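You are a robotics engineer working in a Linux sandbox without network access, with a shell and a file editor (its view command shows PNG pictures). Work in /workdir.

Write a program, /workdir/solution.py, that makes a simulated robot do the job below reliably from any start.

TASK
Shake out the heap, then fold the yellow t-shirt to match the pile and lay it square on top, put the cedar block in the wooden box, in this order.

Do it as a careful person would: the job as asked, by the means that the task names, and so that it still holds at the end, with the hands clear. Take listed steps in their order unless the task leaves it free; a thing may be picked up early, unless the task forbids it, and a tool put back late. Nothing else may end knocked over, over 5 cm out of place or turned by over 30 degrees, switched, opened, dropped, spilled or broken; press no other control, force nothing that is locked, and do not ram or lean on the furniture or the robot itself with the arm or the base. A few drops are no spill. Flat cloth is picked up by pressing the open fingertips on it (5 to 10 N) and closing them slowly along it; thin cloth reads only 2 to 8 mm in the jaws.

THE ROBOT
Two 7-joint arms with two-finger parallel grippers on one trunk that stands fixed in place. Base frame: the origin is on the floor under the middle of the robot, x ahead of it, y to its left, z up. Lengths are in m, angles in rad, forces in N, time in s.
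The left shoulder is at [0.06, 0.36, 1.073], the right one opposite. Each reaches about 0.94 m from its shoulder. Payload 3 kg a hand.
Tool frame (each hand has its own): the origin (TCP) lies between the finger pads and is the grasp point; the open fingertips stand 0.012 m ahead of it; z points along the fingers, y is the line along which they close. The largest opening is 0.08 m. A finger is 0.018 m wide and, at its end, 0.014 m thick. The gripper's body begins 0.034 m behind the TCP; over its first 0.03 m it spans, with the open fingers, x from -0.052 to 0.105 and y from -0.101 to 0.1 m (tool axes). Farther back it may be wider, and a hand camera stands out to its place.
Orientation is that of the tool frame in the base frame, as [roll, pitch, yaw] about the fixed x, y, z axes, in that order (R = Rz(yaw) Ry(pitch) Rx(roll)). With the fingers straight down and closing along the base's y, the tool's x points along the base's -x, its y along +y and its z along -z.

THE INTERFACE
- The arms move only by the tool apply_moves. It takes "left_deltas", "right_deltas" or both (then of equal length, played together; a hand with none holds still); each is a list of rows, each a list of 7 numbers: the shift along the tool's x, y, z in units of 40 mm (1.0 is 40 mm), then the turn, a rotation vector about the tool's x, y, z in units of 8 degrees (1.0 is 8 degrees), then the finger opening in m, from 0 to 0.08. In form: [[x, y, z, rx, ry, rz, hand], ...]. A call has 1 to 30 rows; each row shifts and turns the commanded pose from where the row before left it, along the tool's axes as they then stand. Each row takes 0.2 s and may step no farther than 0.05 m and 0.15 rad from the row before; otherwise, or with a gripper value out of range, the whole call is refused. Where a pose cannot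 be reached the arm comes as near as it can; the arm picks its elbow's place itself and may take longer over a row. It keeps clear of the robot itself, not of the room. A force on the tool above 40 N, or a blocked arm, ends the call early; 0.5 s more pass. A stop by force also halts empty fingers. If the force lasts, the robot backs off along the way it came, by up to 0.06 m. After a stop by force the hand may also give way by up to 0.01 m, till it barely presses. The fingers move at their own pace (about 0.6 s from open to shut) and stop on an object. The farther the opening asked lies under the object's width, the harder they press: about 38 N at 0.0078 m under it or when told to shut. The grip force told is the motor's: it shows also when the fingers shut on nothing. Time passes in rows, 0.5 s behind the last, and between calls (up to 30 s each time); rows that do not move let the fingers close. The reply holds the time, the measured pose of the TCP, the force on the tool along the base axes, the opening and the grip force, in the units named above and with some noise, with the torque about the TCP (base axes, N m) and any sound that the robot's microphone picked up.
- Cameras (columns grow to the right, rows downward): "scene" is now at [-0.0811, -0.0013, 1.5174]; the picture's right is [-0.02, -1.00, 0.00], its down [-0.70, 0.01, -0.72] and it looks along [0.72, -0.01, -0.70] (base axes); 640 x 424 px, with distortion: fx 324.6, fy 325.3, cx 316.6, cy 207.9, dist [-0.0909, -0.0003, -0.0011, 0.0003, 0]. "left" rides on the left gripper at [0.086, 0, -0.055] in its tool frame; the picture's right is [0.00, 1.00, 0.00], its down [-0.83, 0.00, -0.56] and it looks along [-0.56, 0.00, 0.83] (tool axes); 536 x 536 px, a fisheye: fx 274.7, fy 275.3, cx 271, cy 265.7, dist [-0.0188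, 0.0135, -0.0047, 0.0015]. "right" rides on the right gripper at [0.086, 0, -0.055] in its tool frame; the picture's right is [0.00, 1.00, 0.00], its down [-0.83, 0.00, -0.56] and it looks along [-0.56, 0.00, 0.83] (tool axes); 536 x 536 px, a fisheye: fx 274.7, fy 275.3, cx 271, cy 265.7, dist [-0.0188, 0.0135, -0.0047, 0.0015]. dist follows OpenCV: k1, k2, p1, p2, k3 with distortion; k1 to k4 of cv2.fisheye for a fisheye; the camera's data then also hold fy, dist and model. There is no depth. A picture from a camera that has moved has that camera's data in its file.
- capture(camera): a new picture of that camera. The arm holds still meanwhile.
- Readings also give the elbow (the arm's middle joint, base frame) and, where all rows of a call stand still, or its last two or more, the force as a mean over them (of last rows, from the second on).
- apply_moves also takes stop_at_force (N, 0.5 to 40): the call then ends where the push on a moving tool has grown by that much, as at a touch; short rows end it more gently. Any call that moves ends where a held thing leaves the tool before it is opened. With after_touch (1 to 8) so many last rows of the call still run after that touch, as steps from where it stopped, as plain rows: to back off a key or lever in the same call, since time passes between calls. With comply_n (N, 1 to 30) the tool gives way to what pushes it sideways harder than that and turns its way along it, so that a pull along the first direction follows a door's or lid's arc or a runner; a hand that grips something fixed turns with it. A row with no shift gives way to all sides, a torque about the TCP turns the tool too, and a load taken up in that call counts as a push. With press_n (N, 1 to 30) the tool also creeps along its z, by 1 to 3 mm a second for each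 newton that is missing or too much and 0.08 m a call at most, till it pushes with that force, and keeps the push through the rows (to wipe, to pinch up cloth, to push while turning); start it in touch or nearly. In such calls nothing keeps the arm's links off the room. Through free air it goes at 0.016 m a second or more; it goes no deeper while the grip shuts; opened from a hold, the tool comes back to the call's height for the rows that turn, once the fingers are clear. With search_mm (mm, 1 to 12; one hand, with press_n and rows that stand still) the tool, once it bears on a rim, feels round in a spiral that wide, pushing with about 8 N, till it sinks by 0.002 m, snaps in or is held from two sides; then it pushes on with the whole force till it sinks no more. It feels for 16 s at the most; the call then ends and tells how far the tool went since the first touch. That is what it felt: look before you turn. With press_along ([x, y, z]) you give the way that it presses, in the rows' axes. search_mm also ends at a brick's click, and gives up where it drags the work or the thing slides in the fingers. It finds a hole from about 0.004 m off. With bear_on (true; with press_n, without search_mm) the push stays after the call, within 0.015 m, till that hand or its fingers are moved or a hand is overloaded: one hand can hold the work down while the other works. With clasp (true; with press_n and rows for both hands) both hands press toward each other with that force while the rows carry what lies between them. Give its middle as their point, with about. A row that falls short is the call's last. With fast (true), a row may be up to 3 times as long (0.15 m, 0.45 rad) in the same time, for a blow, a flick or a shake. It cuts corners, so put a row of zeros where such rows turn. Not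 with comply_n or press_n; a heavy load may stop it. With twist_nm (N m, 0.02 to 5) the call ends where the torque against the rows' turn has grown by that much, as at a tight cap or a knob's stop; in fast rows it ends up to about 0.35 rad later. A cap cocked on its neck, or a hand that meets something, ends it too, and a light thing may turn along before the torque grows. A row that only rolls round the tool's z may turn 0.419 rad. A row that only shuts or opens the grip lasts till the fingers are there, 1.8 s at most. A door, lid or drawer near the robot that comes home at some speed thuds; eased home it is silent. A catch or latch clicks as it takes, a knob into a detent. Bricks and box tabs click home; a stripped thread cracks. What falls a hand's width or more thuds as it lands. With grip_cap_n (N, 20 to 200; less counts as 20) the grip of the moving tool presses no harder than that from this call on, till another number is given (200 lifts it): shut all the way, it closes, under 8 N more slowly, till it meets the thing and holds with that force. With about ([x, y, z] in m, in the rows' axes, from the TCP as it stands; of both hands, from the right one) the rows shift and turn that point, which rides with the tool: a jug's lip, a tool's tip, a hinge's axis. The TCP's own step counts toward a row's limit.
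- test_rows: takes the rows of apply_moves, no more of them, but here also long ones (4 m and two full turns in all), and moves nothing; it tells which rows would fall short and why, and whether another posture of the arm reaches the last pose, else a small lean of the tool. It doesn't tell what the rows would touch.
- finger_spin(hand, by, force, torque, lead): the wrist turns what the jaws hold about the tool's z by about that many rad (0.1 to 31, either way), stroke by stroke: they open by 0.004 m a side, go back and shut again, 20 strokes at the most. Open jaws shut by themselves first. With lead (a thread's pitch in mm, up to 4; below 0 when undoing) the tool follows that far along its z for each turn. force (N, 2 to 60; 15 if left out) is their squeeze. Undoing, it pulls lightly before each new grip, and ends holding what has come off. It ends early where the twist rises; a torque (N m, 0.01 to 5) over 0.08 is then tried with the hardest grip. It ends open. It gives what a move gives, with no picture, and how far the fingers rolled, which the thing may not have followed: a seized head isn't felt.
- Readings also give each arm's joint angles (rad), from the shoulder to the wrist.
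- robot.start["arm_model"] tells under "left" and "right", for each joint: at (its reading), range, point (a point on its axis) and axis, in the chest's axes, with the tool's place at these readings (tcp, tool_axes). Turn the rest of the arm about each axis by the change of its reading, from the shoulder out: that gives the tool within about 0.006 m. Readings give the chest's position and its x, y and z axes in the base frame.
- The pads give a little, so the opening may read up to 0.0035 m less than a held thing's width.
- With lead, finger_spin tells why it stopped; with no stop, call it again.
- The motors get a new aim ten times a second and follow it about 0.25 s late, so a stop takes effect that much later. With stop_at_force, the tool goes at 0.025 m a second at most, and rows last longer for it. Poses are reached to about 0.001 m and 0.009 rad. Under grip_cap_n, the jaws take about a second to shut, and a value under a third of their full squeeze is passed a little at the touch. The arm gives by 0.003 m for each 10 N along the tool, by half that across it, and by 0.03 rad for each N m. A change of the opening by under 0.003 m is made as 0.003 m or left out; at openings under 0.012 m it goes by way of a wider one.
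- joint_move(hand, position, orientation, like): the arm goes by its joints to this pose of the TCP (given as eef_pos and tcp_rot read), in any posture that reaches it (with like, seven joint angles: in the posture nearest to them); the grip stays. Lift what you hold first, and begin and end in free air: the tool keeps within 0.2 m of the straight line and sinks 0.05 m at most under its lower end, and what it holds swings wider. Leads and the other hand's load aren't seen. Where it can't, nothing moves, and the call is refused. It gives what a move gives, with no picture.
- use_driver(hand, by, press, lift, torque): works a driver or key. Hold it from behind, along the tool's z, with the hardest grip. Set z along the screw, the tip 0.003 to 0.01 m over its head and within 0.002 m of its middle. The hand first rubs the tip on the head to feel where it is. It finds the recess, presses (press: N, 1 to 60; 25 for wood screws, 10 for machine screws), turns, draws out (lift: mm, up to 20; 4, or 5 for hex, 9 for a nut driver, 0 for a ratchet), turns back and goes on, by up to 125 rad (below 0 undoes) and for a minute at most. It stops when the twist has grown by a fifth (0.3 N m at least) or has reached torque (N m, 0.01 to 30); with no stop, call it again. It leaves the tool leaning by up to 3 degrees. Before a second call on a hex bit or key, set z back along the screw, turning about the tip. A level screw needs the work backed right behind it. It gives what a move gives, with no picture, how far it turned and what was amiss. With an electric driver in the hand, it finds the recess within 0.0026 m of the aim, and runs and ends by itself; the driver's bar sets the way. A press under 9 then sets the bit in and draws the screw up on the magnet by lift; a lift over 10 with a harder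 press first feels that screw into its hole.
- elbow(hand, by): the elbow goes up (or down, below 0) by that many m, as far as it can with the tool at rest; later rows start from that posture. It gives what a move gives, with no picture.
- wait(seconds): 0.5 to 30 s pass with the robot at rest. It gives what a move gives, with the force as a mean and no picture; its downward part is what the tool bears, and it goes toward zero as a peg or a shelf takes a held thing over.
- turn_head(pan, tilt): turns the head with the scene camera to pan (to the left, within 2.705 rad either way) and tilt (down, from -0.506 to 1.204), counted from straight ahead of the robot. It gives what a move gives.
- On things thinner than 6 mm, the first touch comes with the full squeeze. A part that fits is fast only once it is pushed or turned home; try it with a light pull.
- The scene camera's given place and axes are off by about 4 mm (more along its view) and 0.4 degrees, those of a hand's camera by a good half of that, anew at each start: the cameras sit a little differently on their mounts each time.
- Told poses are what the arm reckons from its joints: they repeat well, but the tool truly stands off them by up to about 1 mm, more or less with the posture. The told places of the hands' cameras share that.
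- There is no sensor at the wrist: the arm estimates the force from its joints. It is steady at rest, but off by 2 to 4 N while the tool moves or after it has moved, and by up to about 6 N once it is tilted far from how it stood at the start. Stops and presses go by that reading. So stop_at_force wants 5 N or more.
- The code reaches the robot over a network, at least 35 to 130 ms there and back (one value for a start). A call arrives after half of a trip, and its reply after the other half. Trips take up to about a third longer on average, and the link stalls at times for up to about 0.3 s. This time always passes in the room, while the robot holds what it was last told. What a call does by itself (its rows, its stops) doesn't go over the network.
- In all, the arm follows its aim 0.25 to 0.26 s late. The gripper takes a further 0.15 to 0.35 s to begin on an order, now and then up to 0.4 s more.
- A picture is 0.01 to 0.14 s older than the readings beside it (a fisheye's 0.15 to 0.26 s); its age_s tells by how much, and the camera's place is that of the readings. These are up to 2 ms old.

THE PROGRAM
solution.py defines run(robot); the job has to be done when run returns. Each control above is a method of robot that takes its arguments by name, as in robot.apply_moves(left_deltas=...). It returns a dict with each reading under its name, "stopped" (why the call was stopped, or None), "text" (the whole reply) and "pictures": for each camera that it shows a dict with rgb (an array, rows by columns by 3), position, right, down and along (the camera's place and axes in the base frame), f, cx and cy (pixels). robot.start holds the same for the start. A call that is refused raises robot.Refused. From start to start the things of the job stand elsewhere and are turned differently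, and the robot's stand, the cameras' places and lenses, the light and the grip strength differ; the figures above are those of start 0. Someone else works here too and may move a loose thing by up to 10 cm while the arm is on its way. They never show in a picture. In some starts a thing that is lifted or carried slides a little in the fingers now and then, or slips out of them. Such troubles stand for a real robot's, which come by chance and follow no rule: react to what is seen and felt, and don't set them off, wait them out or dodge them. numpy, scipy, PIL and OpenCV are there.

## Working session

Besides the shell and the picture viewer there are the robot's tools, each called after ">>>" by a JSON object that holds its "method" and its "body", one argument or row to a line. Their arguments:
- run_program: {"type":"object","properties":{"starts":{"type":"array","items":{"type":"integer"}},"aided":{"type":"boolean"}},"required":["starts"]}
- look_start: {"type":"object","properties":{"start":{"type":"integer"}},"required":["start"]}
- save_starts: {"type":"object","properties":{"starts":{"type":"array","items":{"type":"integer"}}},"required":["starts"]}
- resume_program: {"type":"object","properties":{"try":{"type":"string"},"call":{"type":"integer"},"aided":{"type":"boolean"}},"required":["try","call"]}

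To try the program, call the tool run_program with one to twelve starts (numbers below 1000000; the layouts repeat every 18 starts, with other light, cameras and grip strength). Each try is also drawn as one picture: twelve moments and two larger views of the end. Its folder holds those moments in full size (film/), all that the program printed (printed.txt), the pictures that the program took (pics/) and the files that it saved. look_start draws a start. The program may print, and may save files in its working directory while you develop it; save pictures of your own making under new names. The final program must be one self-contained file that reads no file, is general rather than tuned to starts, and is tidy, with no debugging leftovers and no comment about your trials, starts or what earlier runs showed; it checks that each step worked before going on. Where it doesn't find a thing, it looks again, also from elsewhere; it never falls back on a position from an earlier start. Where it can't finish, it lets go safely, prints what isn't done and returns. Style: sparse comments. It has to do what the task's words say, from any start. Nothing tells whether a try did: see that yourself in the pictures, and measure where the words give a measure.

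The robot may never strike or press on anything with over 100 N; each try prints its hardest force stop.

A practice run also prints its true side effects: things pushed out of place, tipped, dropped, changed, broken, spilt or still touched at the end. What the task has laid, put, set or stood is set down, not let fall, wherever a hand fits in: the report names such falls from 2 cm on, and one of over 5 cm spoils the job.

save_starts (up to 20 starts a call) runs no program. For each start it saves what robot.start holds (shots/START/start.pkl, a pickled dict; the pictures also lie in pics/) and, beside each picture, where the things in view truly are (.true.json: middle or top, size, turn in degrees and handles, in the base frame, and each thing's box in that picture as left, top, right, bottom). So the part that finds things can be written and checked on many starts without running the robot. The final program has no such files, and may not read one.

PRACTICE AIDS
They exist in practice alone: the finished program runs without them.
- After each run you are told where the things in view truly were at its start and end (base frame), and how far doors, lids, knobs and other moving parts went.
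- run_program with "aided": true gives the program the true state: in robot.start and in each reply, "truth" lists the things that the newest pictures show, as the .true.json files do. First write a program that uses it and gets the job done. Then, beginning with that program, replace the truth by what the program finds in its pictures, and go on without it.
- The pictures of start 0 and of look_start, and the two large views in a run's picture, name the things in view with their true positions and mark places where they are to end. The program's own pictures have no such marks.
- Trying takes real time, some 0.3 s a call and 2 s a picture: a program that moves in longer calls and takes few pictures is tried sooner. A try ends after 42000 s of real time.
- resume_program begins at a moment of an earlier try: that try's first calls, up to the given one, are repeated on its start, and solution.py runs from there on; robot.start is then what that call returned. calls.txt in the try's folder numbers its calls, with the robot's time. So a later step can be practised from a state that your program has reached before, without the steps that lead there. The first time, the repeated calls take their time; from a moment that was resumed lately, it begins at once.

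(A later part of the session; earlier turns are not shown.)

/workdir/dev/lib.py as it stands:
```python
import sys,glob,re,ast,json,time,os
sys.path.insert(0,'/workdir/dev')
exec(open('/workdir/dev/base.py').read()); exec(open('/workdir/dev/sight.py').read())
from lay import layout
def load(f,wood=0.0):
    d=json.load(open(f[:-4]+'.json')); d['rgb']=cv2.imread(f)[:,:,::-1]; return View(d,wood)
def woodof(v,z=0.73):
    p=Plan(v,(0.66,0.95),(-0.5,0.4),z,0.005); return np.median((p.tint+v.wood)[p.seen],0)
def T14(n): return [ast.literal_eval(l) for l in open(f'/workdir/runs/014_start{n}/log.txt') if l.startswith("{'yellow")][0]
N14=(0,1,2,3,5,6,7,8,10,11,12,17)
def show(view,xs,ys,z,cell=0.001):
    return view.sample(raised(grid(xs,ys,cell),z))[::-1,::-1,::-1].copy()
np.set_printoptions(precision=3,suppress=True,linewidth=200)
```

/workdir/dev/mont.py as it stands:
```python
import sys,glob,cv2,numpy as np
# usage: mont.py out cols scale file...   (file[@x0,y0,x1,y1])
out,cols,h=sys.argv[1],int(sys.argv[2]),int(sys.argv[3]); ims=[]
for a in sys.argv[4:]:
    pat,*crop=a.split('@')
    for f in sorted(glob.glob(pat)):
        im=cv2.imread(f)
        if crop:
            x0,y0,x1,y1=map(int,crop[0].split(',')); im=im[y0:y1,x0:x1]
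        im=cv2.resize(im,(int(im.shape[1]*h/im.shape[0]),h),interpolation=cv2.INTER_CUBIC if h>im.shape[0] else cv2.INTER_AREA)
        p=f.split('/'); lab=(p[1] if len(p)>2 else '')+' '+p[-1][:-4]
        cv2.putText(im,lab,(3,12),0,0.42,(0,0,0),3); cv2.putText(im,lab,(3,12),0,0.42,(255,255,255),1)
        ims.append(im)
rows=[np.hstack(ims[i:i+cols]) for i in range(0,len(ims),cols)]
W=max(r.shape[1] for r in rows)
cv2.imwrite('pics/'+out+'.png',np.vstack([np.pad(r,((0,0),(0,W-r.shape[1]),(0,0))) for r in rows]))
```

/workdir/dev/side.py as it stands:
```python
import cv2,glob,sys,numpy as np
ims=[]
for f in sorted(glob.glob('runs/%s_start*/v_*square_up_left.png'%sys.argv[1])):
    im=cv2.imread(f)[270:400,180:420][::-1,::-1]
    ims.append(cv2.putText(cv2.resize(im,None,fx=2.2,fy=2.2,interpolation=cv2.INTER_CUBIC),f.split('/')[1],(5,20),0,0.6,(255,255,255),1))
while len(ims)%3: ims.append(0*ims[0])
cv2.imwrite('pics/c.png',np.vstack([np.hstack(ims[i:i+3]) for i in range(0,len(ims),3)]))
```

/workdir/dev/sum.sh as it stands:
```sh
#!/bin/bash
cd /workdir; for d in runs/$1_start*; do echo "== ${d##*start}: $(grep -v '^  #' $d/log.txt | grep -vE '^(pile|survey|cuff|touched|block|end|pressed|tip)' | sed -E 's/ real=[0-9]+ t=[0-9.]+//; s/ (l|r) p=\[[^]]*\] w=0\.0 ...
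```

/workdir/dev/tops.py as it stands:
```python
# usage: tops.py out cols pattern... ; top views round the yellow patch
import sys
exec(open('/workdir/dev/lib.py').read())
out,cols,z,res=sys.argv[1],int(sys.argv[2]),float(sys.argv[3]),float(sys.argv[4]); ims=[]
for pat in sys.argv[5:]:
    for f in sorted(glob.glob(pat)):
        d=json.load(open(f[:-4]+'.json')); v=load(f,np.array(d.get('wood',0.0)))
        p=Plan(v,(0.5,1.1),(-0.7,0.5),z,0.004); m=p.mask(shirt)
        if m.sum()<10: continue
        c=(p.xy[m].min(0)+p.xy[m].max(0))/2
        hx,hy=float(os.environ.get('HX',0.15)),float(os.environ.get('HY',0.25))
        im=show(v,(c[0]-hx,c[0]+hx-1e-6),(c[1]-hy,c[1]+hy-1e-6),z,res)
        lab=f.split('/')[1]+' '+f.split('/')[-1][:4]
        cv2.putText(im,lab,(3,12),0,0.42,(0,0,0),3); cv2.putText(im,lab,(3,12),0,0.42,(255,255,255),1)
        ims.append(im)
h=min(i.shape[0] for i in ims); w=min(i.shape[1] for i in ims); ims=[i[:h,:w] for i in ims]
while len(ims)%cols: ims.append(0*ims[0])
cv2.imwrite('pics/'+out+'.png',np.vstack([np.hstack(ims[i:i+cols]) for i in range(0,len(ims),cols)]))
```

>>> {"method": "run_program", "body": {
  "starts": [36,37,38,39,40,41,43,45,47,49,51,52],
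  "aided": false
}}

```text
start 36: the program ran to its end; ended at 155 s after 82 calls; force stops 0; side effects: none; picture: runs/021_start36/film.png
truly, at the start (base frame, m): yellow t-shirt middle [0.699, 0.277, 0.762], its own corners (two of the hem, then the upper outer ends) [[0.695, 0.356, 0.731], [0.704, 0.284, 0.731], [0.601, 0.228, 0.731], [0.776, 0.332, 0.731]], the middle of its top edge [0.677, 0.193, 0.735], 20% lying open; cedar block middle [0.63, -0.443, 0.74], turned -76.0 degrees; wooden box top [0.72, -0.215, 0.735], turned -94.0 degrees; folded green t-shirt middle [0.716, -0.181, 0.766], turned -92.0 degrees; wooden box middle [0.72, -0.215, 0.75], turned -94.0 degrees; folded blue t-shirt middle [0.726, -0.192, 0.745], turned -95.0 degrees
truly, at the end (base frame, m): yellow t-shirt middle [0.715, -0.178, 0.788], its own corners (two of the hem, then the upper outer ends) [[0.788, -0.125, 0.778], [0.804, -0.203, 0.784], [0.755, -0.117, 0.778], [0.715, -0.156, 0.782]], the middle of its top edge [0.829, -0.202, 0.777], 29% lying open; cedar block middle [0.691, -0.318, 0.745], turned -3.0 degrees; folded green t-shirt middle [0.716, -0.181, 0.766], turned -92.0 degrees; wooden box middle [0.72, -0.215, 0.75], turned -94.0 degrees; folded blue t-shirt middle [0.726, -0.192, 0.745], turned -95.0 degrees; pink basket middle [0.763, 0.581, 0.772], turned 14.0 degrees

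start 37: the program ran to its end; ended at 148 s after 82 calls; force stops 0; side effects: none; picture: runs/021_start37/film.png
truly, at the start (base frame, m): yellow t-shirt middle [0.799, 0.177, 0.762], its own corners (two of the hem, then the upper outer ends) [[0.795, 0.256, 0.731], [0.804, 0.184, 0.731], [0.701, 0.128, 0.731], [0.876, 0.232, 0.731]], the middle of its top edge [0.777, 0.093, 0.735], 20% lying open; cedar block middle [0.712, -0.528, 0.74], turned -97.0 degrees; wooden box top [0.825, -0.31, 0.735], turned -90.0 degrees; folded green t-shirt middle [0.818, -0.277, 0.766], turned -89.0 degrees; wooden box middle [0.825, -0.31, 0.75], turned -90.0 degrees; folded blue t-shirt middle [0.829, -0.284, 0.745], turned -91.0 degrees
truly, at the end (base frame, m): yellow t-shirt middle [0.822, -0.269, 0.788], its own corners (two of the hem, then the upper outer ends) [[0.897, -0.218, 0.789], [0.914, -0.296, 0.782], [0.85, -0.216, 0.777], [0.846, -0.271, 0.781]], the middle of its top edge [0.934, -0.277, 0.776], 28% lying open; cedar block middle [0.805, -0.414, 0.745], turned 1.0 degrees; folded green t-shirt middle [0.818, -0.277, 0.766], turned -89.0 degrees; wooden box middle [0.825, -0.31, 0.75], turned -90.0 degrees; folded blue t-shirt middle [0.829, -0.284, 0.745], turned -91.0 degrees; pink basket middle [0.873, 0.497, 0.772], turned 8.0 degrees

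start 38: the program ran to its end; ended at 169 s after 93 calls; force stops 0; side effects: none; picture: runs/021_start38/film.png
truly, at the start (base frame, m): yellow t-shirt middle [0.731, 0.183, 0.762], its own corners (two of the hem, then the upper outer ends) [[0.735, 0.104, 0.731], [0.726, 0.176, 0.731], [0.829, 0.232, 0.731], [0.654, 0.128, 0.731]], the middle of its top edge [0.753, 0.267, 0.735], 21% lying open; cedar block middle [0.67, -0.542, 0.74], turned -70.0 degrees; wooden box top [0.775, -0.31, 0.735], turned -90.0 degrees; folded green t-shirt middle [0.768, -0.277, 0.766], turned -89.0 degrees; folded blue t-shirt middle [0.779, -0.284, 0.745], turned -91.0 degrees; wooden box middle [0.775, -0.31, 0.75], turned -90.0 degrees
truly, at the end (base frame, m): yellow t-shirt middle [0.763, -0.272, 0.788], its own corners (two of the hem, then the upper outer ends) [[0.839, -0.228, 0.782], [0.867, -0.302, 0.78], [0.79, -0.206, 0.778], [0.757, -0.199, 0.778]], the middle of its top edge [0.873, -0.294, 0.779], 28% lying open; cedar block middle [0.755, -0.417, 0.745], turned -1.0 degrees; folded green t-shirt middle [0.768, -0.277, 0.766], turned -89.0 degrees; pink basket middle [0.788, 0.464, 0.772], turned -1.0 degrees; wooden box middle [0.775, -0.31, 0.75], turned -90.0 degrees; folded blue t-shirt middle [0.779, -0.284, 0.745], turned -91.0 degrees

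start 39: the program ran to its end; ended at 173 s after 94 calls; force stops 0; side effects: none; picture: runs/021_start39/film.png
truly, at the start (base frame, m): yellow t-shirt middle [0.699, 0.177, 0.762], its own corners (two of the hem, then the upper outer ends) [[0.695, 0.256, 0.731], [0.704, 0.184, 0.731], [0.601, 0.128, 0.731], [0.776, 0.232, 0.731]], the middle of its top edge [0.677, 0.093, 0.735], 20% lying open; cedar block middle [0.59, -0.517, 0.74], turned -92.0 degrees; wooden box top [0.719, -0.307, 0.735], turned -84.0 degrees; folded green t-shirt middle [0.709, -0.274, 0.766], turned -82.0 degrees; folded blue t-shirt middle [0.722, -0.276, 0.745], turned -85.0 degrees; wooden box middle [0.719, -0.307, 0.75], turned -84.0 degrees
truly, at the end (base frame, m): yellow t-shirt middle [0.705, -0.272, 0.788], its own corners (two of the hem, then the upper outer ends) [[0.783, -0.228, 0.789], [0.793, -0.291, 0.786], [0.729, -0.214, 0.778], [0.701, -0.182, 0.777]], the middle of its top edge [0.825, -0.273, 0.778], 29% lying open; cedar block middle [0.71, -0.416, 0.745], turned 7.0 degrees; folded green t-shirt middle [0.709, -0.274, 0.766], turned -82.0 degrees; wooden box middle [0.719, -0.307, 0.75], turned -84.0 degrees; folded blue t-shirt middle [0.722, -0.276, 0.745], turned -85.0 degrees; pink basket middle [0.776, 0.505, 0.772], turned -2.0 degrees

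start 40: the program ran to its end; ended at 169 s after 86 calls; force stops 0; side effects: none; picture: runs/021_start40/film.png
truly, at the start (base frame, m): yellow t-shirt middle [0.681, 0.183, 0.762], its own corners (two of the hem, then the upper outer ends) [[0.685, 0.104, 0.731], [0.676, 0.176, 0.731], [0.779, 0.232, 0.731], [0.604, 0.128, 0.731]], the middle of its top edge [0.703, 0.267, 0.735], 21% lying open; cedar block middle [0.608, -0.529, 0.74], turned -85.0 degrees; wooden box top [0.728, -0.31, 0.735], turned -93.0 degrees; folded green t-shirt middle [0.723, -0.276, 0.766], turned -92.0 degrees; wooden box middle [0.728, -0.31, 0.75], turned -93.0 degrees; folded blue t-shirt middle [0.733, -0.287, 0.745], turned -95.0 degrees
truly, at the end (base frame, m): yellow t-shirt middle [0.719, -0.274, 0.787], its own corners (two of the hem, then the upper outer ends) [[0.8, -0.21, 0.787], [0.783, -0.301, 0.788], [0.765, -0.226, 0.778], [0.731, -0.293, 0.788]], the middle of its top edge [0.839, -0.276, 0.777], 30% lying open; cedar block middle [0.7, -0.414, 0.745], turned -4.0 degrees; pink basket middle [0.719, 0.481, 0.772], turned -2.0 degrees; folded green t-shirt middle [0.723, -0.276, 0.766], turned -92.0 degrees; wooden box middle [0.728, -0.31, 0.75], turned -93.0 degrees; folded blue t-shirt middle [0.733, -0.287, 0.745], turned -95.0 degrees

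start 41: the program ran to its end; ended at 179 s after 98 calls; force stops 0; side effects: none; picture: runs/021_start41/film.png
truly, at the start (base frame, m): yellow t-shirt middle [0.731, 0.233, 0.762], its own corners (two of the hem, then the upper outer ends) [[0.735, 0.154, 0.731], [0.726, 0.226, 0.731], [0.829, 0.282, 0.731], [0.654, 0.178, 0.731]], the middle of its top edge [0.753, 0.317, 0.735], 21% lying open; cedar block middle [0.676, -0.468, 0.74], turned -72.0 degrees; wooden box top [0.775, -0.259, 0.735], turned -90.0 degrees; folded green t-shirt middle [0.768, -0.225, 0.766], turned -89.0 degrees; folded blue t-shirt middle [0.779, -0.233, 0.745], turned -92.0 degrees; wooden box middle [0.775, -0.259, 0.75], turned -90.0 degrees
truly, at the end (base frame, m): yellow t-shirt middle [0.762, -0.219, 0.788], its own corners (two of the hem, then the upper outer ends) [[0.838, -0.179, 0.788], [0.853, -0.234, 0.782], [0.796, -0.151, 0.778], [0.753, -0.148, 0.778]], the middle of its top edge [0.876, -0.237, 0.778], 28% lying open; cedar block middle [0.749, -0.36, 0.745], turned -1.0 degrees; folded green t-shirt middle [0.768, -0.225, 0.766], turned -89.0 degrees; wooden box middle [0.775, -0.259, 0.75], turned -90.0 degrees; pink basket middle [0.798, 0.541, 0.772], turned -2.0 degrees; folded blue t-shirt middle [0.779, -0.233, 0.745], turned -92.0 degrees

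start 43: the program ran to its end; ended at 238 s after 136 calls; force stops 1, the hardest at 40 N; side effects: none; picture: runs/021_start43/film.png
truly, at the start (base frame, m): yellow t-shirt middle [0.681, 0.183, 0.762], its own corners (two of the hem, then the upper outer ends) [[0.685, 0.104, 0.731], [0.676, 0.176, 0.731], [0.779, 0.232, 0.731], [0.604, 0.128, 0.731]], the middle of its top edge [0.703, 0.267, 0.735], 21% lying open; cedar block middle [0.623, -0.519, 0.74], turned -79.0 degrees; wooden box top [0.741, -0.306, 0.735], turned -85.0 degrees; folded green t-shirt middle [0.732, -0.273, 0.766], turned -84.0 degrees; folded blue t-shirt middle [0.745, -0.276, 0.745], turned -86.0 degrees; wooden box middle [0.741, -0.306, 0.75], turned -85.0 degrees
truly, at the end (base frame, m): yellow t-shirt middle [0.73, -0.279, 0.787], its own corners (two of the hem, then the upper outer ends) [[0.815, -0.232, 0.778], [0.829, -0.294, 0.779], [0.782, -0.295, 0.787], [0.732, -0.285, 0.784]], the middle of its top edge [0.843, -0.266, 0.778], 29% lying open; cedar block middle [0.726, -0.418, 0.745], turned 5.0 degrees; pink basket middle [0.728, 0.477, 0.772], turned 7.0 degrees; folded green t-shirt middle [0.732, -0.273, 0.766], turned -84.0 degrees; wooden box middle [0.741, -0.306, 0.75], turned -85.0 degrees; folded blue t-shirt middle [0.745, -0.276, 0.745], turned -86.0 degrees

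start 45: the program ran to its end; ended at 146 s after 82 calls; force stops 0; side effects: none; picture: runs/021_start45/film.png
truly, at the start (base frame, m): yellow t-shirt middle [0.699, 0.177, 0.762], its own corners (two of the hem, then the upper outer ends) [[0.695, 0.256, 0.731], [0.704, 0.184, 0.731], [0.601, 0.128, 0.731], [0.776, 0.232, 0.731]], the middle of its top edge [0.677, 0.093, 0.735], 20% lying open; cedar block middle [0.591, -0.546, 0.74], turned -73.0 degrees; wooden box top [0.768, -0.312, 0.735], turned -92.0 degrees; folded green t-shirt middle [0.763, -0.278, 0.766], turned -91.0 degrees; wooden box middle [0.768, -0.312, 0.75], turned -92.0 degrees; folded blue t-shirt middle [0.773, -0.288, 0.745], turned -94.0 degrees
truly, at the end (base frame, m): yellow t-shirt middle [0.763, -0.273, 0.789], its own corners (two of the hem, then the upper outer ends) [[0.852, -0.235, 0.786], [0.855, -0.295, 0.78], [0.797, -0.214, 0.777], [0.755, -0.234, 0.781]], the middle of its top edge [0.877, -0.291, 0.776], 28% lying open; cedar block middle [0.74, -0.415, 0.745], turned -2.0 degrees; folded green t-shirt middle [0.763, -0.278, 0.766], turned -91.0 degrees; pink basket middle [0.754, 0.484, 0.772], turned -9.0 degrees; wooden box middle [0.768, -0.312, 0.75], turned -92.0 degrees; folded blue t-shirt middle [0.773, -0.288, 0.745], turned -94.0 degrees

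start 47: the program ran to its end; ended at 308 s after 181 calls; force stops 0; side effects: none; picture: runs/021_start47/film.png
truly, at the start (base frame, m): yellow t-shirt middle [0.681, 0.133, 0.762], its own corners (two of the hem, then the upper outer ends) [[0.685, 0.054, 0.731], [0.676, 0.126, 0.731], [0.779, 0.182, 0.731], [0.604, 0.078, 0.731]], the middle of its top edge [0.703, 0.217, 0.735], 21% lying open; cedar block middle [0.599, -0.555, 0.74], turned -88.0 degrees; wooden box top [0.728, -0.362, 0.735], turned -89.0 degrees; folded green t-shirt middle [0.721, -0.329, 0.766], turned -88.0 degrees; wooden box middle [0.728, -0.362, 0.75], turned -89.0 degrees; folded blue t-shirt middle [0.732, -0.336, 0.745], turned -91.0 degrees
truly, at the end (base frame, m): yellow t-shirt middle [0.717, -0.329, 0.788], its own corners (two of the hem, then the upper outer ends) [[0.801, -0.272, 0.787], [0.81, -0.347, 0.78], [0.745, -0.266, 0.778], [0.725, -0.333, 0.781]], the middle of its top edge [0.833, -0.335, 0.777], 28% lying open; cedar block middle [0.707, -0.469, 0.745], turned 1.0 degrees; folded green t-shirt middle [0.721, -0.329, 0.766], turned -88.0 degrees; wooden box middle [0.728, -0.362, 0.75], turned -89.0 degrees; folded blue t-shirt middle [0.732, -0.336, 0.745], turned -91.0 degrees; pink basket middle [0.756, 0.427, 0.772], turned -6.0 degrees

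start 49: the program ran to its end; ended at 156 s after 82 calls; force stops 0; side effects: none; picture: runs/021_start49/film.png
truly, at the start (base frame, m): yellow t-shirt middle [0.699, 0.177, 0.762], its own corners (two of the hem, then the upper outer ends) [[0.695, 0.256, 0.731], [0.704, 0.184, 0.731], [0.601, 0.128, 0.731], [0.776, 0.232, 0.731]], the middle of its top edge [0.677, 0.093, 0.735], 20% lying open; cedar block middle [0.626, -0.543, 0.74], turned -63.0 degrees; wooden box top [0.746, -0.308, 0.735], turned -86.0 degrees; folded green t-shirt middle [0.737, -0.275, 0.766], turned -85.0 degrees; folded blue t-shirt middle [0.751, -0.279, 0.745], turned -88.0 degrees; wooden box middle [0.746, -0.308, 0.75], turned -86.0 degrees
truly, at the end (base frame, m): yellow t-shirt middle [0.733, -0.275, 0.787], its own corners (two of the hem, then the upper outer ends) [[0.803, -0.219, 0.785], [0.83, -0.3, 0.781], [0.766, -0.224, 0.778], [0.732, -0.277, 0.786]], the middle of its top edge [0.847, -0.274, 0.778], 30% lying open; cedar block middle [0.73, -0.42, 0.745], turned 3.0 degrees; pink basket middle [0.733, 0.466, 0.772], turned 3.0 degrees; folded green t-shirt middle [0.737, -0.275, 0.766], turned -85.0 degrees; wooden box middle [0.746, -0.308, 0.75], turned -86.0 degrees; folded blue t-shirt middle [0.751, -0.279, 0.745], turned -88.0 degrees

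start 51: the program ran to its end; ended at 149 s after 82 calls; force stops 0; side effects: none; picture: runs/021_start51/film.png
truly, at the start (base frame, m): yellow t-shirt middle [0.699, 0.177, 0.762], its own corners (two of the hem, then the upper outer ends) [[0.695, 0.256, 0.731], [0.704, 0.184, 0.731], [0.601, 0.128, 0.731], [0.776, 0.232, 0.731]], the middle of its top edge [0.677, 0.093, 0.735], 20% lying open; cedar block middle [0.589, -0.534, 0.74], turned -104.0 degrees; wooden box top [0.732, -0.312, 0.735], turned -90.0 degrees; folded green t-shirt middle [0.725, -0.279, 0.766], turned -89.0 degrees; folded blue t-shirt middle [0.736, -0.287, 0.745], turned -92.0 degrees; wooden box middle [0.732, -0.312, 0.75], turned -90.0 degrees; pink basket middle [0.767, 0.492, 0.772], turned -5.0 degrees
truly, at the end (base frame, m): yellow t-shirt middle [0.723, -0.279, 0.787], its own corners (two of the hem, then the upper outer ends) [[0.802, -0.238, 0.785], [0.814, -0.29, 0.781], [0.758, -0.206, 0.778], [0.745, -0.303, 0.785]], the middle of its top edge [0.839, -0.296, 0.776], 28% lying open; cedar block middle [0.71, -0.422, 0.745], turned 0.0 degrees; folded green t-shirt middle [0.725, -0.279, 0.766], turned -89.0 degrees; wooden box middle [0.732, -0.312, 0.75], turned -90.0 degrees; folded blue t-shirt middle [0.736, -0.287, 0.745], turned -92.0 degrees; pink basket middle [0.767, 0.492, 0.772], turned -5.0 degrees

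start 52: the program ran to its end; ended at 180 s after 101 calls; force stops 0; side effects: none; picture: runs/021_start52/film.png
truly, at the start (base frame, m): yellow t-shirt middle [0.699, 0.227, 0.762], its own corners (two of the hem, then the upper outer ends) [[0.695, 0.306, 0.731], [0.704, 0.234, 0.731], [0.601, 0.178, 0.731], [0.776, 0.282, 0.731]], the middle of its top edge [0.677, 0.143, 0.735], 20% lying open; cedar block middle [0.629, -0.475, 0.74], turned -77.0 degrees; wooden box top [0.74, -0.26, 0.735], turned -88.0 degrees; folded green t-shirt middle [0.732, -0.227, 0.766], turned -86.0 degrees; folded blue t-shirt middle [0.745, -0.233, 0.745], turned -89.0 degrees; wooden box middle [0.74, -0.26, 0.75], turned -88.0 degrees
truly, at the end (base frame, m): yellow t-shirt middle [0.736, -0.223, 0.787], its own corners (two of the hem, then the upper outer ends) [[0.815, -0.167, 0.783], [0.836, -0.239, 0.782], [0.773, -0.156, 0.778], [0.744, -0.144, 0.778]], the middle of its top edge [0.85, -0.23, 0.775], 29% lying open; cedar block middle [0.73, -0.376, 0.745], turned 3.0 degrees; folded green t-shirt middle [0.732, -0.227, 0.766], turned -86.0 degrees; pink basket middle [0.756, 0.515, 0.772], turned 3.0 degrees; wooden box middle [0.74, -0.26, 0.75], turned -88.0 degrees; folded blue t-shirt middle [0.745, -0.233, 0.745], turned -89.0 degrees
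```

```bash
cd /workdir; dev/sum.sh 021; f=""; for d in runs/021_start*; do f="$f $(ls $d/v_*on_pile_right.png | tail -1)"; done; HX=0.16 HY=0.16 python3 dev/tops.py a 4 0.79 0.0009 $f; python3 dev/side.py 021
```

```text
== 36: pinched 04.0|hang yaw -81 print .0037|took tip 03.9 02.4|curtain .306 .308 .0000|hem .312|pinched 03.3 04.2|hh .398 .324 .0036|body len .224 width .324 out -0.376 .050|pinched 04.1|body len .222 width .240 out -0.250 .052|fold .083|pinched 07.7|placed [-0.009 .003 -0.001 .001] [0.2 .186] 2.5|placed [-0.008 .006 .004 .003] [0.207 .191] 1.5|
== 37: pinched 03.8|hang yaw -81 print .0038|took tip 03.6 13.7|curtain .290 .312 .0000|hem .306|pinched 03.6 03.4|hh .434 .292 .0047|body len .220 width .318 out -0.346 .058|pinched 03.1|body len .222 width .228 out -0.240 .062|fold .073|pinched 07.4|placed [-0.012 -0.004 -0.003 .005] [0.199 .183] .5|placed [-0.01 -0.001 -0.001 .007] [0.203 .188] .5|
== 38: pinched 04.6|hang yaw -99 print .0037|took tip 03.8 05.3|curtain .282 .300 .0000|hem .304|pinched 03.5 03.5|hh .410 .260 .0045|body len .212 width .320 out -0.352 .054|pinched 03.2|body len .214 width .232 out -0.238 .064|fold .075|pinched 08.0|placed [-0.003 -0.003 -0.002 . ] [0.212 .181] .0|placed [-0.002 . -0.004 .002] [0.211 .186] .5|Moving the block: the block was missed|
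== 39: pinched 02.4|hang yaw -81 print .0045|took tip 02.4 02.7|curtain .282 .304 .0000|hem .308|pinched 03.5 03.6|hh .438 .232 .0046|body len .224 width .321 out -0.353 .047|pinched 02.9|body len .228 width .238 out -0.242 .054|fold .079|pinched 08.4|placed [-0.006 .001 .001 . ] [0.21 .182] -3.0|placed [-0.004 .003 .001 .004] [0.213 .188] -3.0|
== 40: pinched 04.6|hang yaw -99 print .0000|hang yaw 84 print .0000|took tip 03.5 03.6|curtain .274 .296 .0000|hem .305|pinched 02.2 03.1|hh .422 .328 .0042|body len .222 width .316 out -0.370 .048|pinched 05.0|body len .226 width .230 out -0.236 .056|fold .073|pinched 08.2|placed [-0.005 . . .002] [0.214 .188] 1.5|placed [-0.003 .001 .003 .005] [0.219 .193] -0.5|
== 41: pinched 04.6|hang yaw -93 print .0027|took tip 03.8 03.2|curtain .282 .236 .0041|hang yaw -93 print .0002|hang yaw 90 print .0000|took tip 03.8 03.2|curtain .318 .312 .0000|hem .312|pinched 07.0 03.5|hh .406 .340 .0036|body len .216 width .318 out -0.354 .052|pinched 03.2|body len .218 width .236 out -0.244 .056|fold .079|pinched 08.0|placed [-0.004 -0.004 -0.004 .002] [0.209 .182] .0|placed [ .001 -0.002 -0.005 .004] [0.212 .184] -1.0|
== 43: pinched 04.2|hang yaw -99 print .0025|took tip 03.8 02.5|curtain .302 .304 .0000|hem .307|Folding: stopped in row 4 (left hand): the force on the tool passed its limit at 40 N (the readings are from after the stop); the commanded pose is now the measured one|pinched 04.4|hang yaw -111 print .0013|hang yaw 74 print .0004|took tip 04.2 00.0|hang yaw 74 print .0003|hang yaw 29 print .0025|took tip 04.2 21.0|curtain .266 .300 .0000|hem .314|pinched 03.6 03.8|hh .398 .368 .0042|body len .220 width .325 out -0.384 .034|pinched 04.2|body len .222 width .234 out -0.238 .038|fold .075|pinched 06.9|placed [-0.006 .007 .001 -0.004] [0.213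 .189] .5|placed [-0.005 .005 .002 .004] [0.214 .195] 1.5|
== 45: pinched 03.8|hang yaw -81 print .0040|took tip 03.8 03.2|curtain .274 .304 .0000|hem .308|pinched 03.4 03.4|hh .394 .332 .0041|body len .216 width .318 out -0.352 .046|pinched 02.9|body len .218 width .224 out -0.236 .050|fold .073|pinched 07.3|placed [-0.011 -0.004 -0.001 . ] [0.204 .181] .0|placed [-0.007 -0.002 -0.002 .002] [0.207 .184] -1.0|
== 47: pinched 04.5|hang yaw -102 print .0040|took tip 03.9 02.0|curtain .310 .316 .0000|hang yaw -102 print .0017|took tip 03.9 01.7|hang yaw -102 print .0011|hang yaw 79 print .0000|took tip 03.9 02.5|curtain .218 .204 .0000|hang yaw 79 print .0000|hang yaw 38 print .0000|took tip 03.4 02.8|curtain .206 .188 .0000|hang yaw 38 print .0000|hang yaw -227 print .0000|took tip 03.4 06.7|curtain .270 .256 .0000|hang yaw -227 print .0000|hang yaw -132 print .0000|took tip 02.8 00.0|hang yaw -132 print .0000|hang yaw -37 print .0000|took tip 02.8 02.2|curtain .318 .304 .0000|hem .310|pinched 03.4 03.1|hh .402 .284 .0041|body len .222 width .320 out -0.364 .052|pinched 04.2|body len .222 width .238 out -0.242 .056|fold .077|pinched 07.0|placed [-0.007 .003 -0. -0.007] [0.207 .179] 1.0|placed [-0.004 .003 -0.001 -0.003] [0.209 .183] 3.0|
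== 49: pinched 04.2|hang yaw -81 print .0039|took tip 04.2 03.6|curtain .286 .308 .0000|hem .306|pinched 03.9 03.6|hh .406 .336 .0043|body len .214 width .322 out -0.368 .052|pinched 04.8|body len .216 width .236 out -0.238 .056|fold .075|pinched 07.8|placed [-0.009 .002 -0.004 .003] [0.201 .187] -1.0|placed [-0.006 .003 -0.001 .007] [0.207 .191] .0|
== 51: pinched 03.8|hang yaw -81 print .0041|took tip 03.6 03.6|curtain .290 .308 .0000|hem .306|pinched 03.6 03.6|hh .410 .284 .0041|body len .220 width .320 out -0.356 .046|pinched 02.9|body len .220 width .236 out -0.242 .052|fold .077|pinched 08.2|placed [-0.005 . -0.003 -0.006] [0.212 .182] 1.0|placed [-0.004 .002 -0.003 -0.001] [0.214 .188] 1.5|
== 52: pinched 04.1|hang yaw -81 print .0039|took tip 04.1 05.8|curtain .274 .304 .0000|hem .308|pinched 03.6 03.6|hh .406 .292 .0043|body len .222 width .320 out -0.354 .060|pinched 03.2|body len .222 width .236 out -0.242 .064|fold .077|pinched 08.3|placed [-0.015 -0.002 .004 .002] [0.207 .182] -1.5|placed [-0.01 -0.002 .003 .001] [0.208 .182] 3.0|placed [-0.008 .001 .003 .002] [0.21 .186] 3.0|
```

View /workdir/pics/a.png

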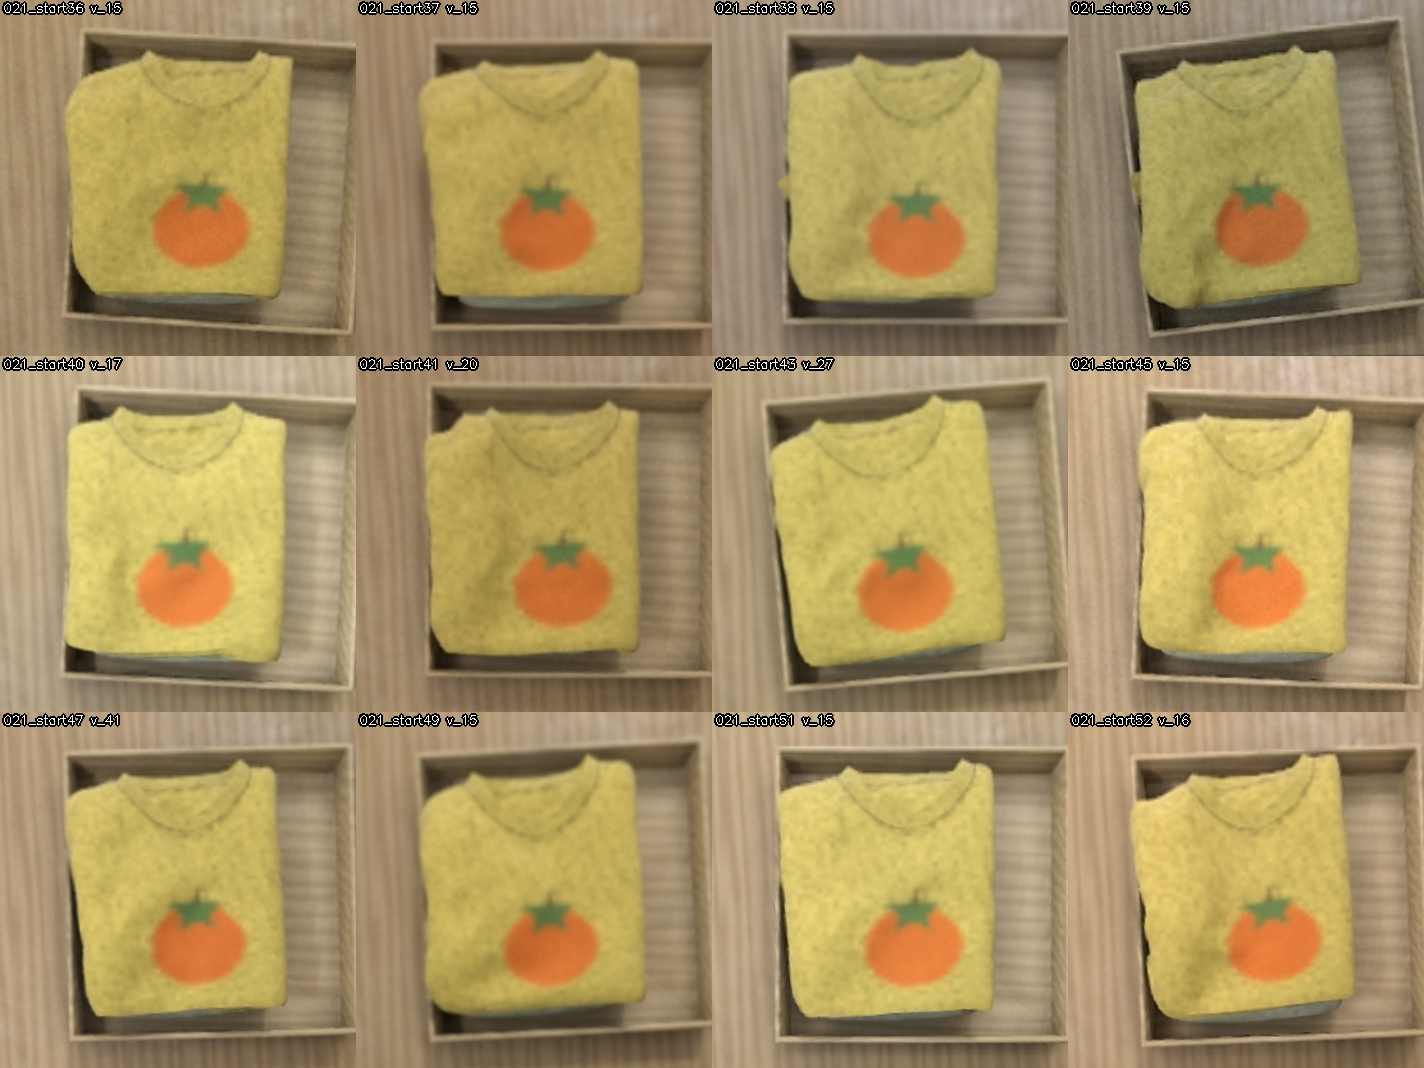

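View /workdir/pics/c.png

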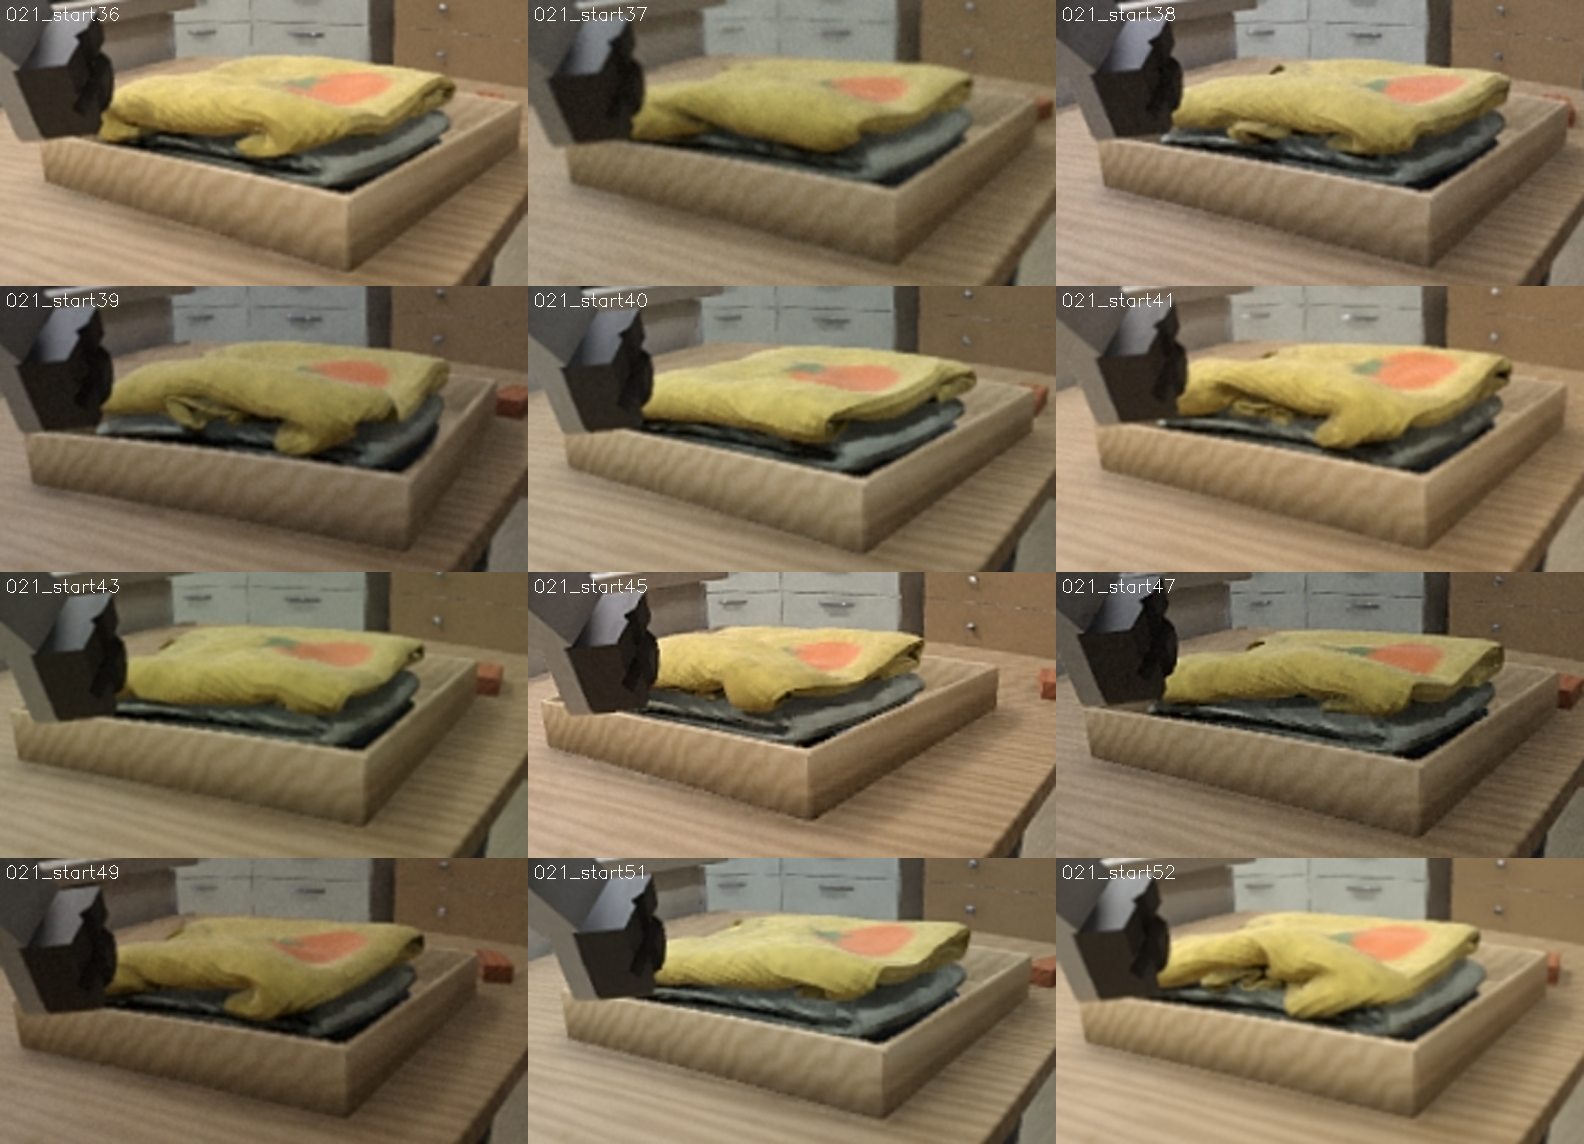

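```bash
cd /workdir
grep -v '^  #' runs/021_start43/log.txt | sed -n 1,16p | cut -c1-200; sed -n 20,36p runs/021_start43/calls.txt; echo; grep -E 'block|finger' runs/021_start38/log.txt | cut -c1-230; echo; grep -E 'block|finger' runs/021_start39/log.txt | cut -c1-230;  echo; grep -E 'block|finger' runs/021_start52/log.txt | cut -c1-230
```

```text
pile (array([ 0.722, -0.277]), np.float64(6.0), array([0.212, 0.181]))
survey 0.728 0.537 0.045 -0.163 0.07 0.329
cuff (np.float32(0.9636711), array([0.775, 0.26 ]), np.float64(-132.0))
cuff (np.float32(0.9189104), array([0.769, 0.27 ]), np.float64(-132.0))
touched real=142 t=12.0 l p=[0.752, 0.251, 0.749] w=0.0500 F=[-0.2, -1.3, 1.9] e=1.19 r p=[0.517, -0.26, 1.067] w=0.0800 F=[0.5, -2.5, -0.3] e=1.40 stop= stopped in row 2 (left hand): the force on the
pinched real=431 t=18.1 l p=[0.752, 0.251, 0.747] w=0.0042 F=[-1.4, -2.3, 6.8] e=1.19 r p=[0.517, -0.26, 1.067] w=0.0800 F=[0.7, -2.3, -0.4] e=1.40 stop= None
hang yaw -99 print 0.0025
tip [0.613 0.122 0.907] span 0.420
took tip real=840 t=32.0 l p=[0.614, 0.089, 1.326] w=0.0038 F=[0.9, -0.2, -1.0] e=1.34 r p=[0.609, 0.137, 0.908] w=0.0025 F=[1.5, -1.8, -0.8] e=1.28 stop= None
curtain 0.302 0.304 0.0000
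hem {'left': array([0.607, 0.28 ]), 'right': array([ 0.577, -0.026])} 0.3074670714076552
Folding: stopped in row 4 (left hand): the force on the tool passed its limit at 40 N (the readings are from after the stop); the commanded pose is now the measured one
cuff (np.float32(0.9529425), array([0.869, 0.318]), np.float64(-124.0))
cuff (np.float32(0.9577278), array([0.867, 0.318]), np.float64(-128.0))
touched real=1282 t=62.4 l p=[0.851, 0.296, 0.748] w=0.0498 F=[0.9, -1.0, 2.2] e=1.10 r p=[0.518, -0.26, 1.07] w=0.0800 F=[0.3, -1.5, 0.9] e=1.39 stop= stopped in row 2 (left hand): the force on the t
pinched real=1384 t=66.4 l p=[0.852, 0.296, 0.746] w=0.0044 F=[-0.3, -0.1, 7.7] e=1.10 r p=[0.517, -0.26, 1.07] w=0.0800 F=[0.0, -1.6, 0.9] e=1.39 stop= None
20 37.8 s capture
21 42.4 s apply_moves
22 44.1 s apply_moves
23 46.1 s apply_moves
24 46.1 s capture
25 47.6 s apply_moves
26 49.1 s apply_moves
27 50.6 s apply_moves
28 54.0 s apply_moves
29 56.1 s apply_moves
30 56.1 s capture
31 58.9 s apply_moves
32 59.0 s capture
33 60.9 s apply_moves
34 62.4 s apply_moves
35 66.4 s apply_moves
36 69.7 s apply_moves

  # v_17_find_block_right t=137.2 
block (array([ 0.666, -0.542]), np.float64(18.5), array([0.033, 0.072]))
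  # v_18_find_block_right t=139.2 
block (array([ 0.668, -0.542]), np.float64(20.0), array([0.033, 0.069]))
block grip real=3378 t=144.7 l p=[0.573, 0.391, 1.072] w=0.0801 F=[0.8, 1.7, 1.2] e=1.39 r p=[0.669, -0.541, 0.749] w=0.0000 F=[0.3, 0.0, 1.3] e=1.24 stop= None
Moving the block: the block was missed
  # v_19_find_block_right t=150.7 
block (array([ 0.73 , -0.581]), np.float64(22.5), array([0.034, 0.074]))
  # v_20_find_block_right t=152.7 
block (array([ 0.735, -0.584]), np.float64(22.0), array([0.033, 0.07 ]))
block grip real=3416 t=157.8 l p=[0.573, 0.391, 1.072] w=0.0801 F=[0.4, -0.8, 0.8] e=1.39 r p=[0.735, -0.584, 0.75] w=0.0693 F=[0.6, -1.0, -0.2] e=1.19 stop= None
block down real=3438 t=162.9 l p=[0.573, 0.391, 1.072] w=0.0801 F=[-0.2, -0.1, 0.2] e=1.39 r p=[0.755, -0.418, 0.755] w=0.0693 F=[0.7, -0.6, -0.6] e=1.20 stop= stopped in row 2 (right hand): the force on the tool changed by as muc
  # v_21_find_block_right t=167.7 
block (array([ 0.751, -0.417]), np.float64(0.0), array([0.072, 0.031]))

  # v_17_find_block_right t=137.6 
block (array([ 0.586, -0.521]), np.float64(-2.5), array([0.034, 0.07 ]))
  # v_18_find_block_right t=139.3 
block (array([ 0.587, -0.519]), np.float64(-3.0), array([0.032, 0.07 ]))
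block grip real=3418 t=144.9 l p=[0.519, 0.413, 1.068] w=0.0799 F=[2.1, -2.1, -1.3] e=1.40 r p=[0.587, -0.519, 0.748] w=0.0314 F=[0.5, 0.2, -0.5] e=1.27 stop= None
block down real=3431 t=148.4 l p=[0.519, 0.413, 1.068] w=0.0799 F=[0.5, 0.2, -1.4] e=1.40 r p=[0.696, -0.545, 0.748] w=0.0314 F=[0.1, 0.3, 0.9] e=1.21 stop= stopped in row 2 (right hand): the force on the tool changed by as much a
  # v_19_find_block_right t=154.1 
block (array([ 0.689, -0.545]), np.float64(0.0), array([0.037, 0.07 ]))
  # v_20_find_block_right t=156.0 
block (array([ 0.694, -0.545]), np.float64(0.0), array([0.031, 0.07 ]))
block grip real=3467 t=161.1 l p=[0.52, 0.412, 1.068] w=0.0799 F=[0.9, 0.5, -0.5] e=1.40 r p=[0.695, -0.546, 0.748] w=0.0694 F=[0.6, 0.7, -0.2] e=1.21 stop= None
block down real=3488 t=166.8 l p=[0.52, 0.412, 1.068] w=0.0799 F=[1.9, -0.9, 1.0] e=1.40 r p=[0.711, -0.419, 0.752] w=0.0694 F=[-0.7, 0.0, -0.2] e=1.22 stop= stopped in row 2 (right hand): the force on the tool changed by as much 
  # v_21_find_block_right t=172.1 
block (array([ 0.705, -0.42 ]), np.float64(8.0), array([0.071, 0.033]))

  # v_18_find_block_right t=144.9 
block (array([ 0.633, -0.475]), np.float64(13.5), array([0.034, 0.071]))
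  # v_19_find_block_right t=146.8 
block (array([ 0.634, -0.475]), np.float64(13.5), array([0.032, 0.07 ]))
block grip real=3582 t=152.2 l p=[0.523, 0.443, 1.07] w=0.0801 F=[0.2, -1.4, -0.3] e=1.40 r p=[0.634, -0.475, 0.749] w=0.0315 F=[1.0, 0.9, 0.4] e=1.26 stop= None
block down real=3592 t=155.6 l p=[0.523, 0.443, 1.07] w=0.0801 F=[-0.5, -0.3, 0.5] e=1.40 r p=[0.706, -0.494, 0.749] w=0.0315 F=[0.6, 1.1, 0.7] e=1.21 stop= stopped in row 2 (right hand): the force on the tool changed by as much a
  # v_20_find_block_right t=161.0 
block (array([ 0.707, -0.494]), np.float64(2.5), array([0.037, 0.07 ]))
  # v_21_find_block_right t=163.2 
block (array([ 0.711, -0.494]), np.float64(0.0), array([0.031, 0.07 ]))
block grip real=3626 t=168.7 l p=[0.523, 0.443, 1.07] w=0.0801 F=[-0.2, -1.3, -0.3] e=1.40 r p=[0.711, -0.493, 0.749] w=0.0694 F=[0.3, 1.4, -0.3] e=1.21 stop= None
block down real=3644 t=174.2 l p=[0.523, 0.443, 1.07] w=0.0801 F=[-0.3, -1.6, -0.8] e=1.40 r p=[0.73, -0.37, 0.754] w=0.0694 F=[-0.1, 0.6, 0.4] e=1.22 stop= stopped in row 2 (right hand): the force on the tool changed by as much a
  # v_22_find_block_right t=179.2 
block (array([ 0.733, -0.378]), np.float64(5.5), array([0.073, 0.034]))
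```

```bash
cd /workdir; ls runs/021_start47 | grep -E 'stretch|hem' | grep png; python3 dev/mont.py a 4 300 'runs/021_start43/v_07_stretch_out_scene.png@170,20,470,320' 'runs/021_start43/v_08_pinch_hem_left.png' 'runs/021_start43/v_09_*.png' 'runs/021_start41/v_07_stretch_out_scene.png@170,20,470,320' 'runs/021_start47/v_*stretch_out_scene.png@170,20,470,320' 'runs/021_start41/v_0[56]_hang*.png'
```

```text
v_07_stretch_out_scene.png
v_14_stretch_out_scene.png
v_19_stretch_out_scene.png
v_24_stretch_out_scene.png
v_33_stretch_out_scene.png
v_34_pinch_hem_left.png
```

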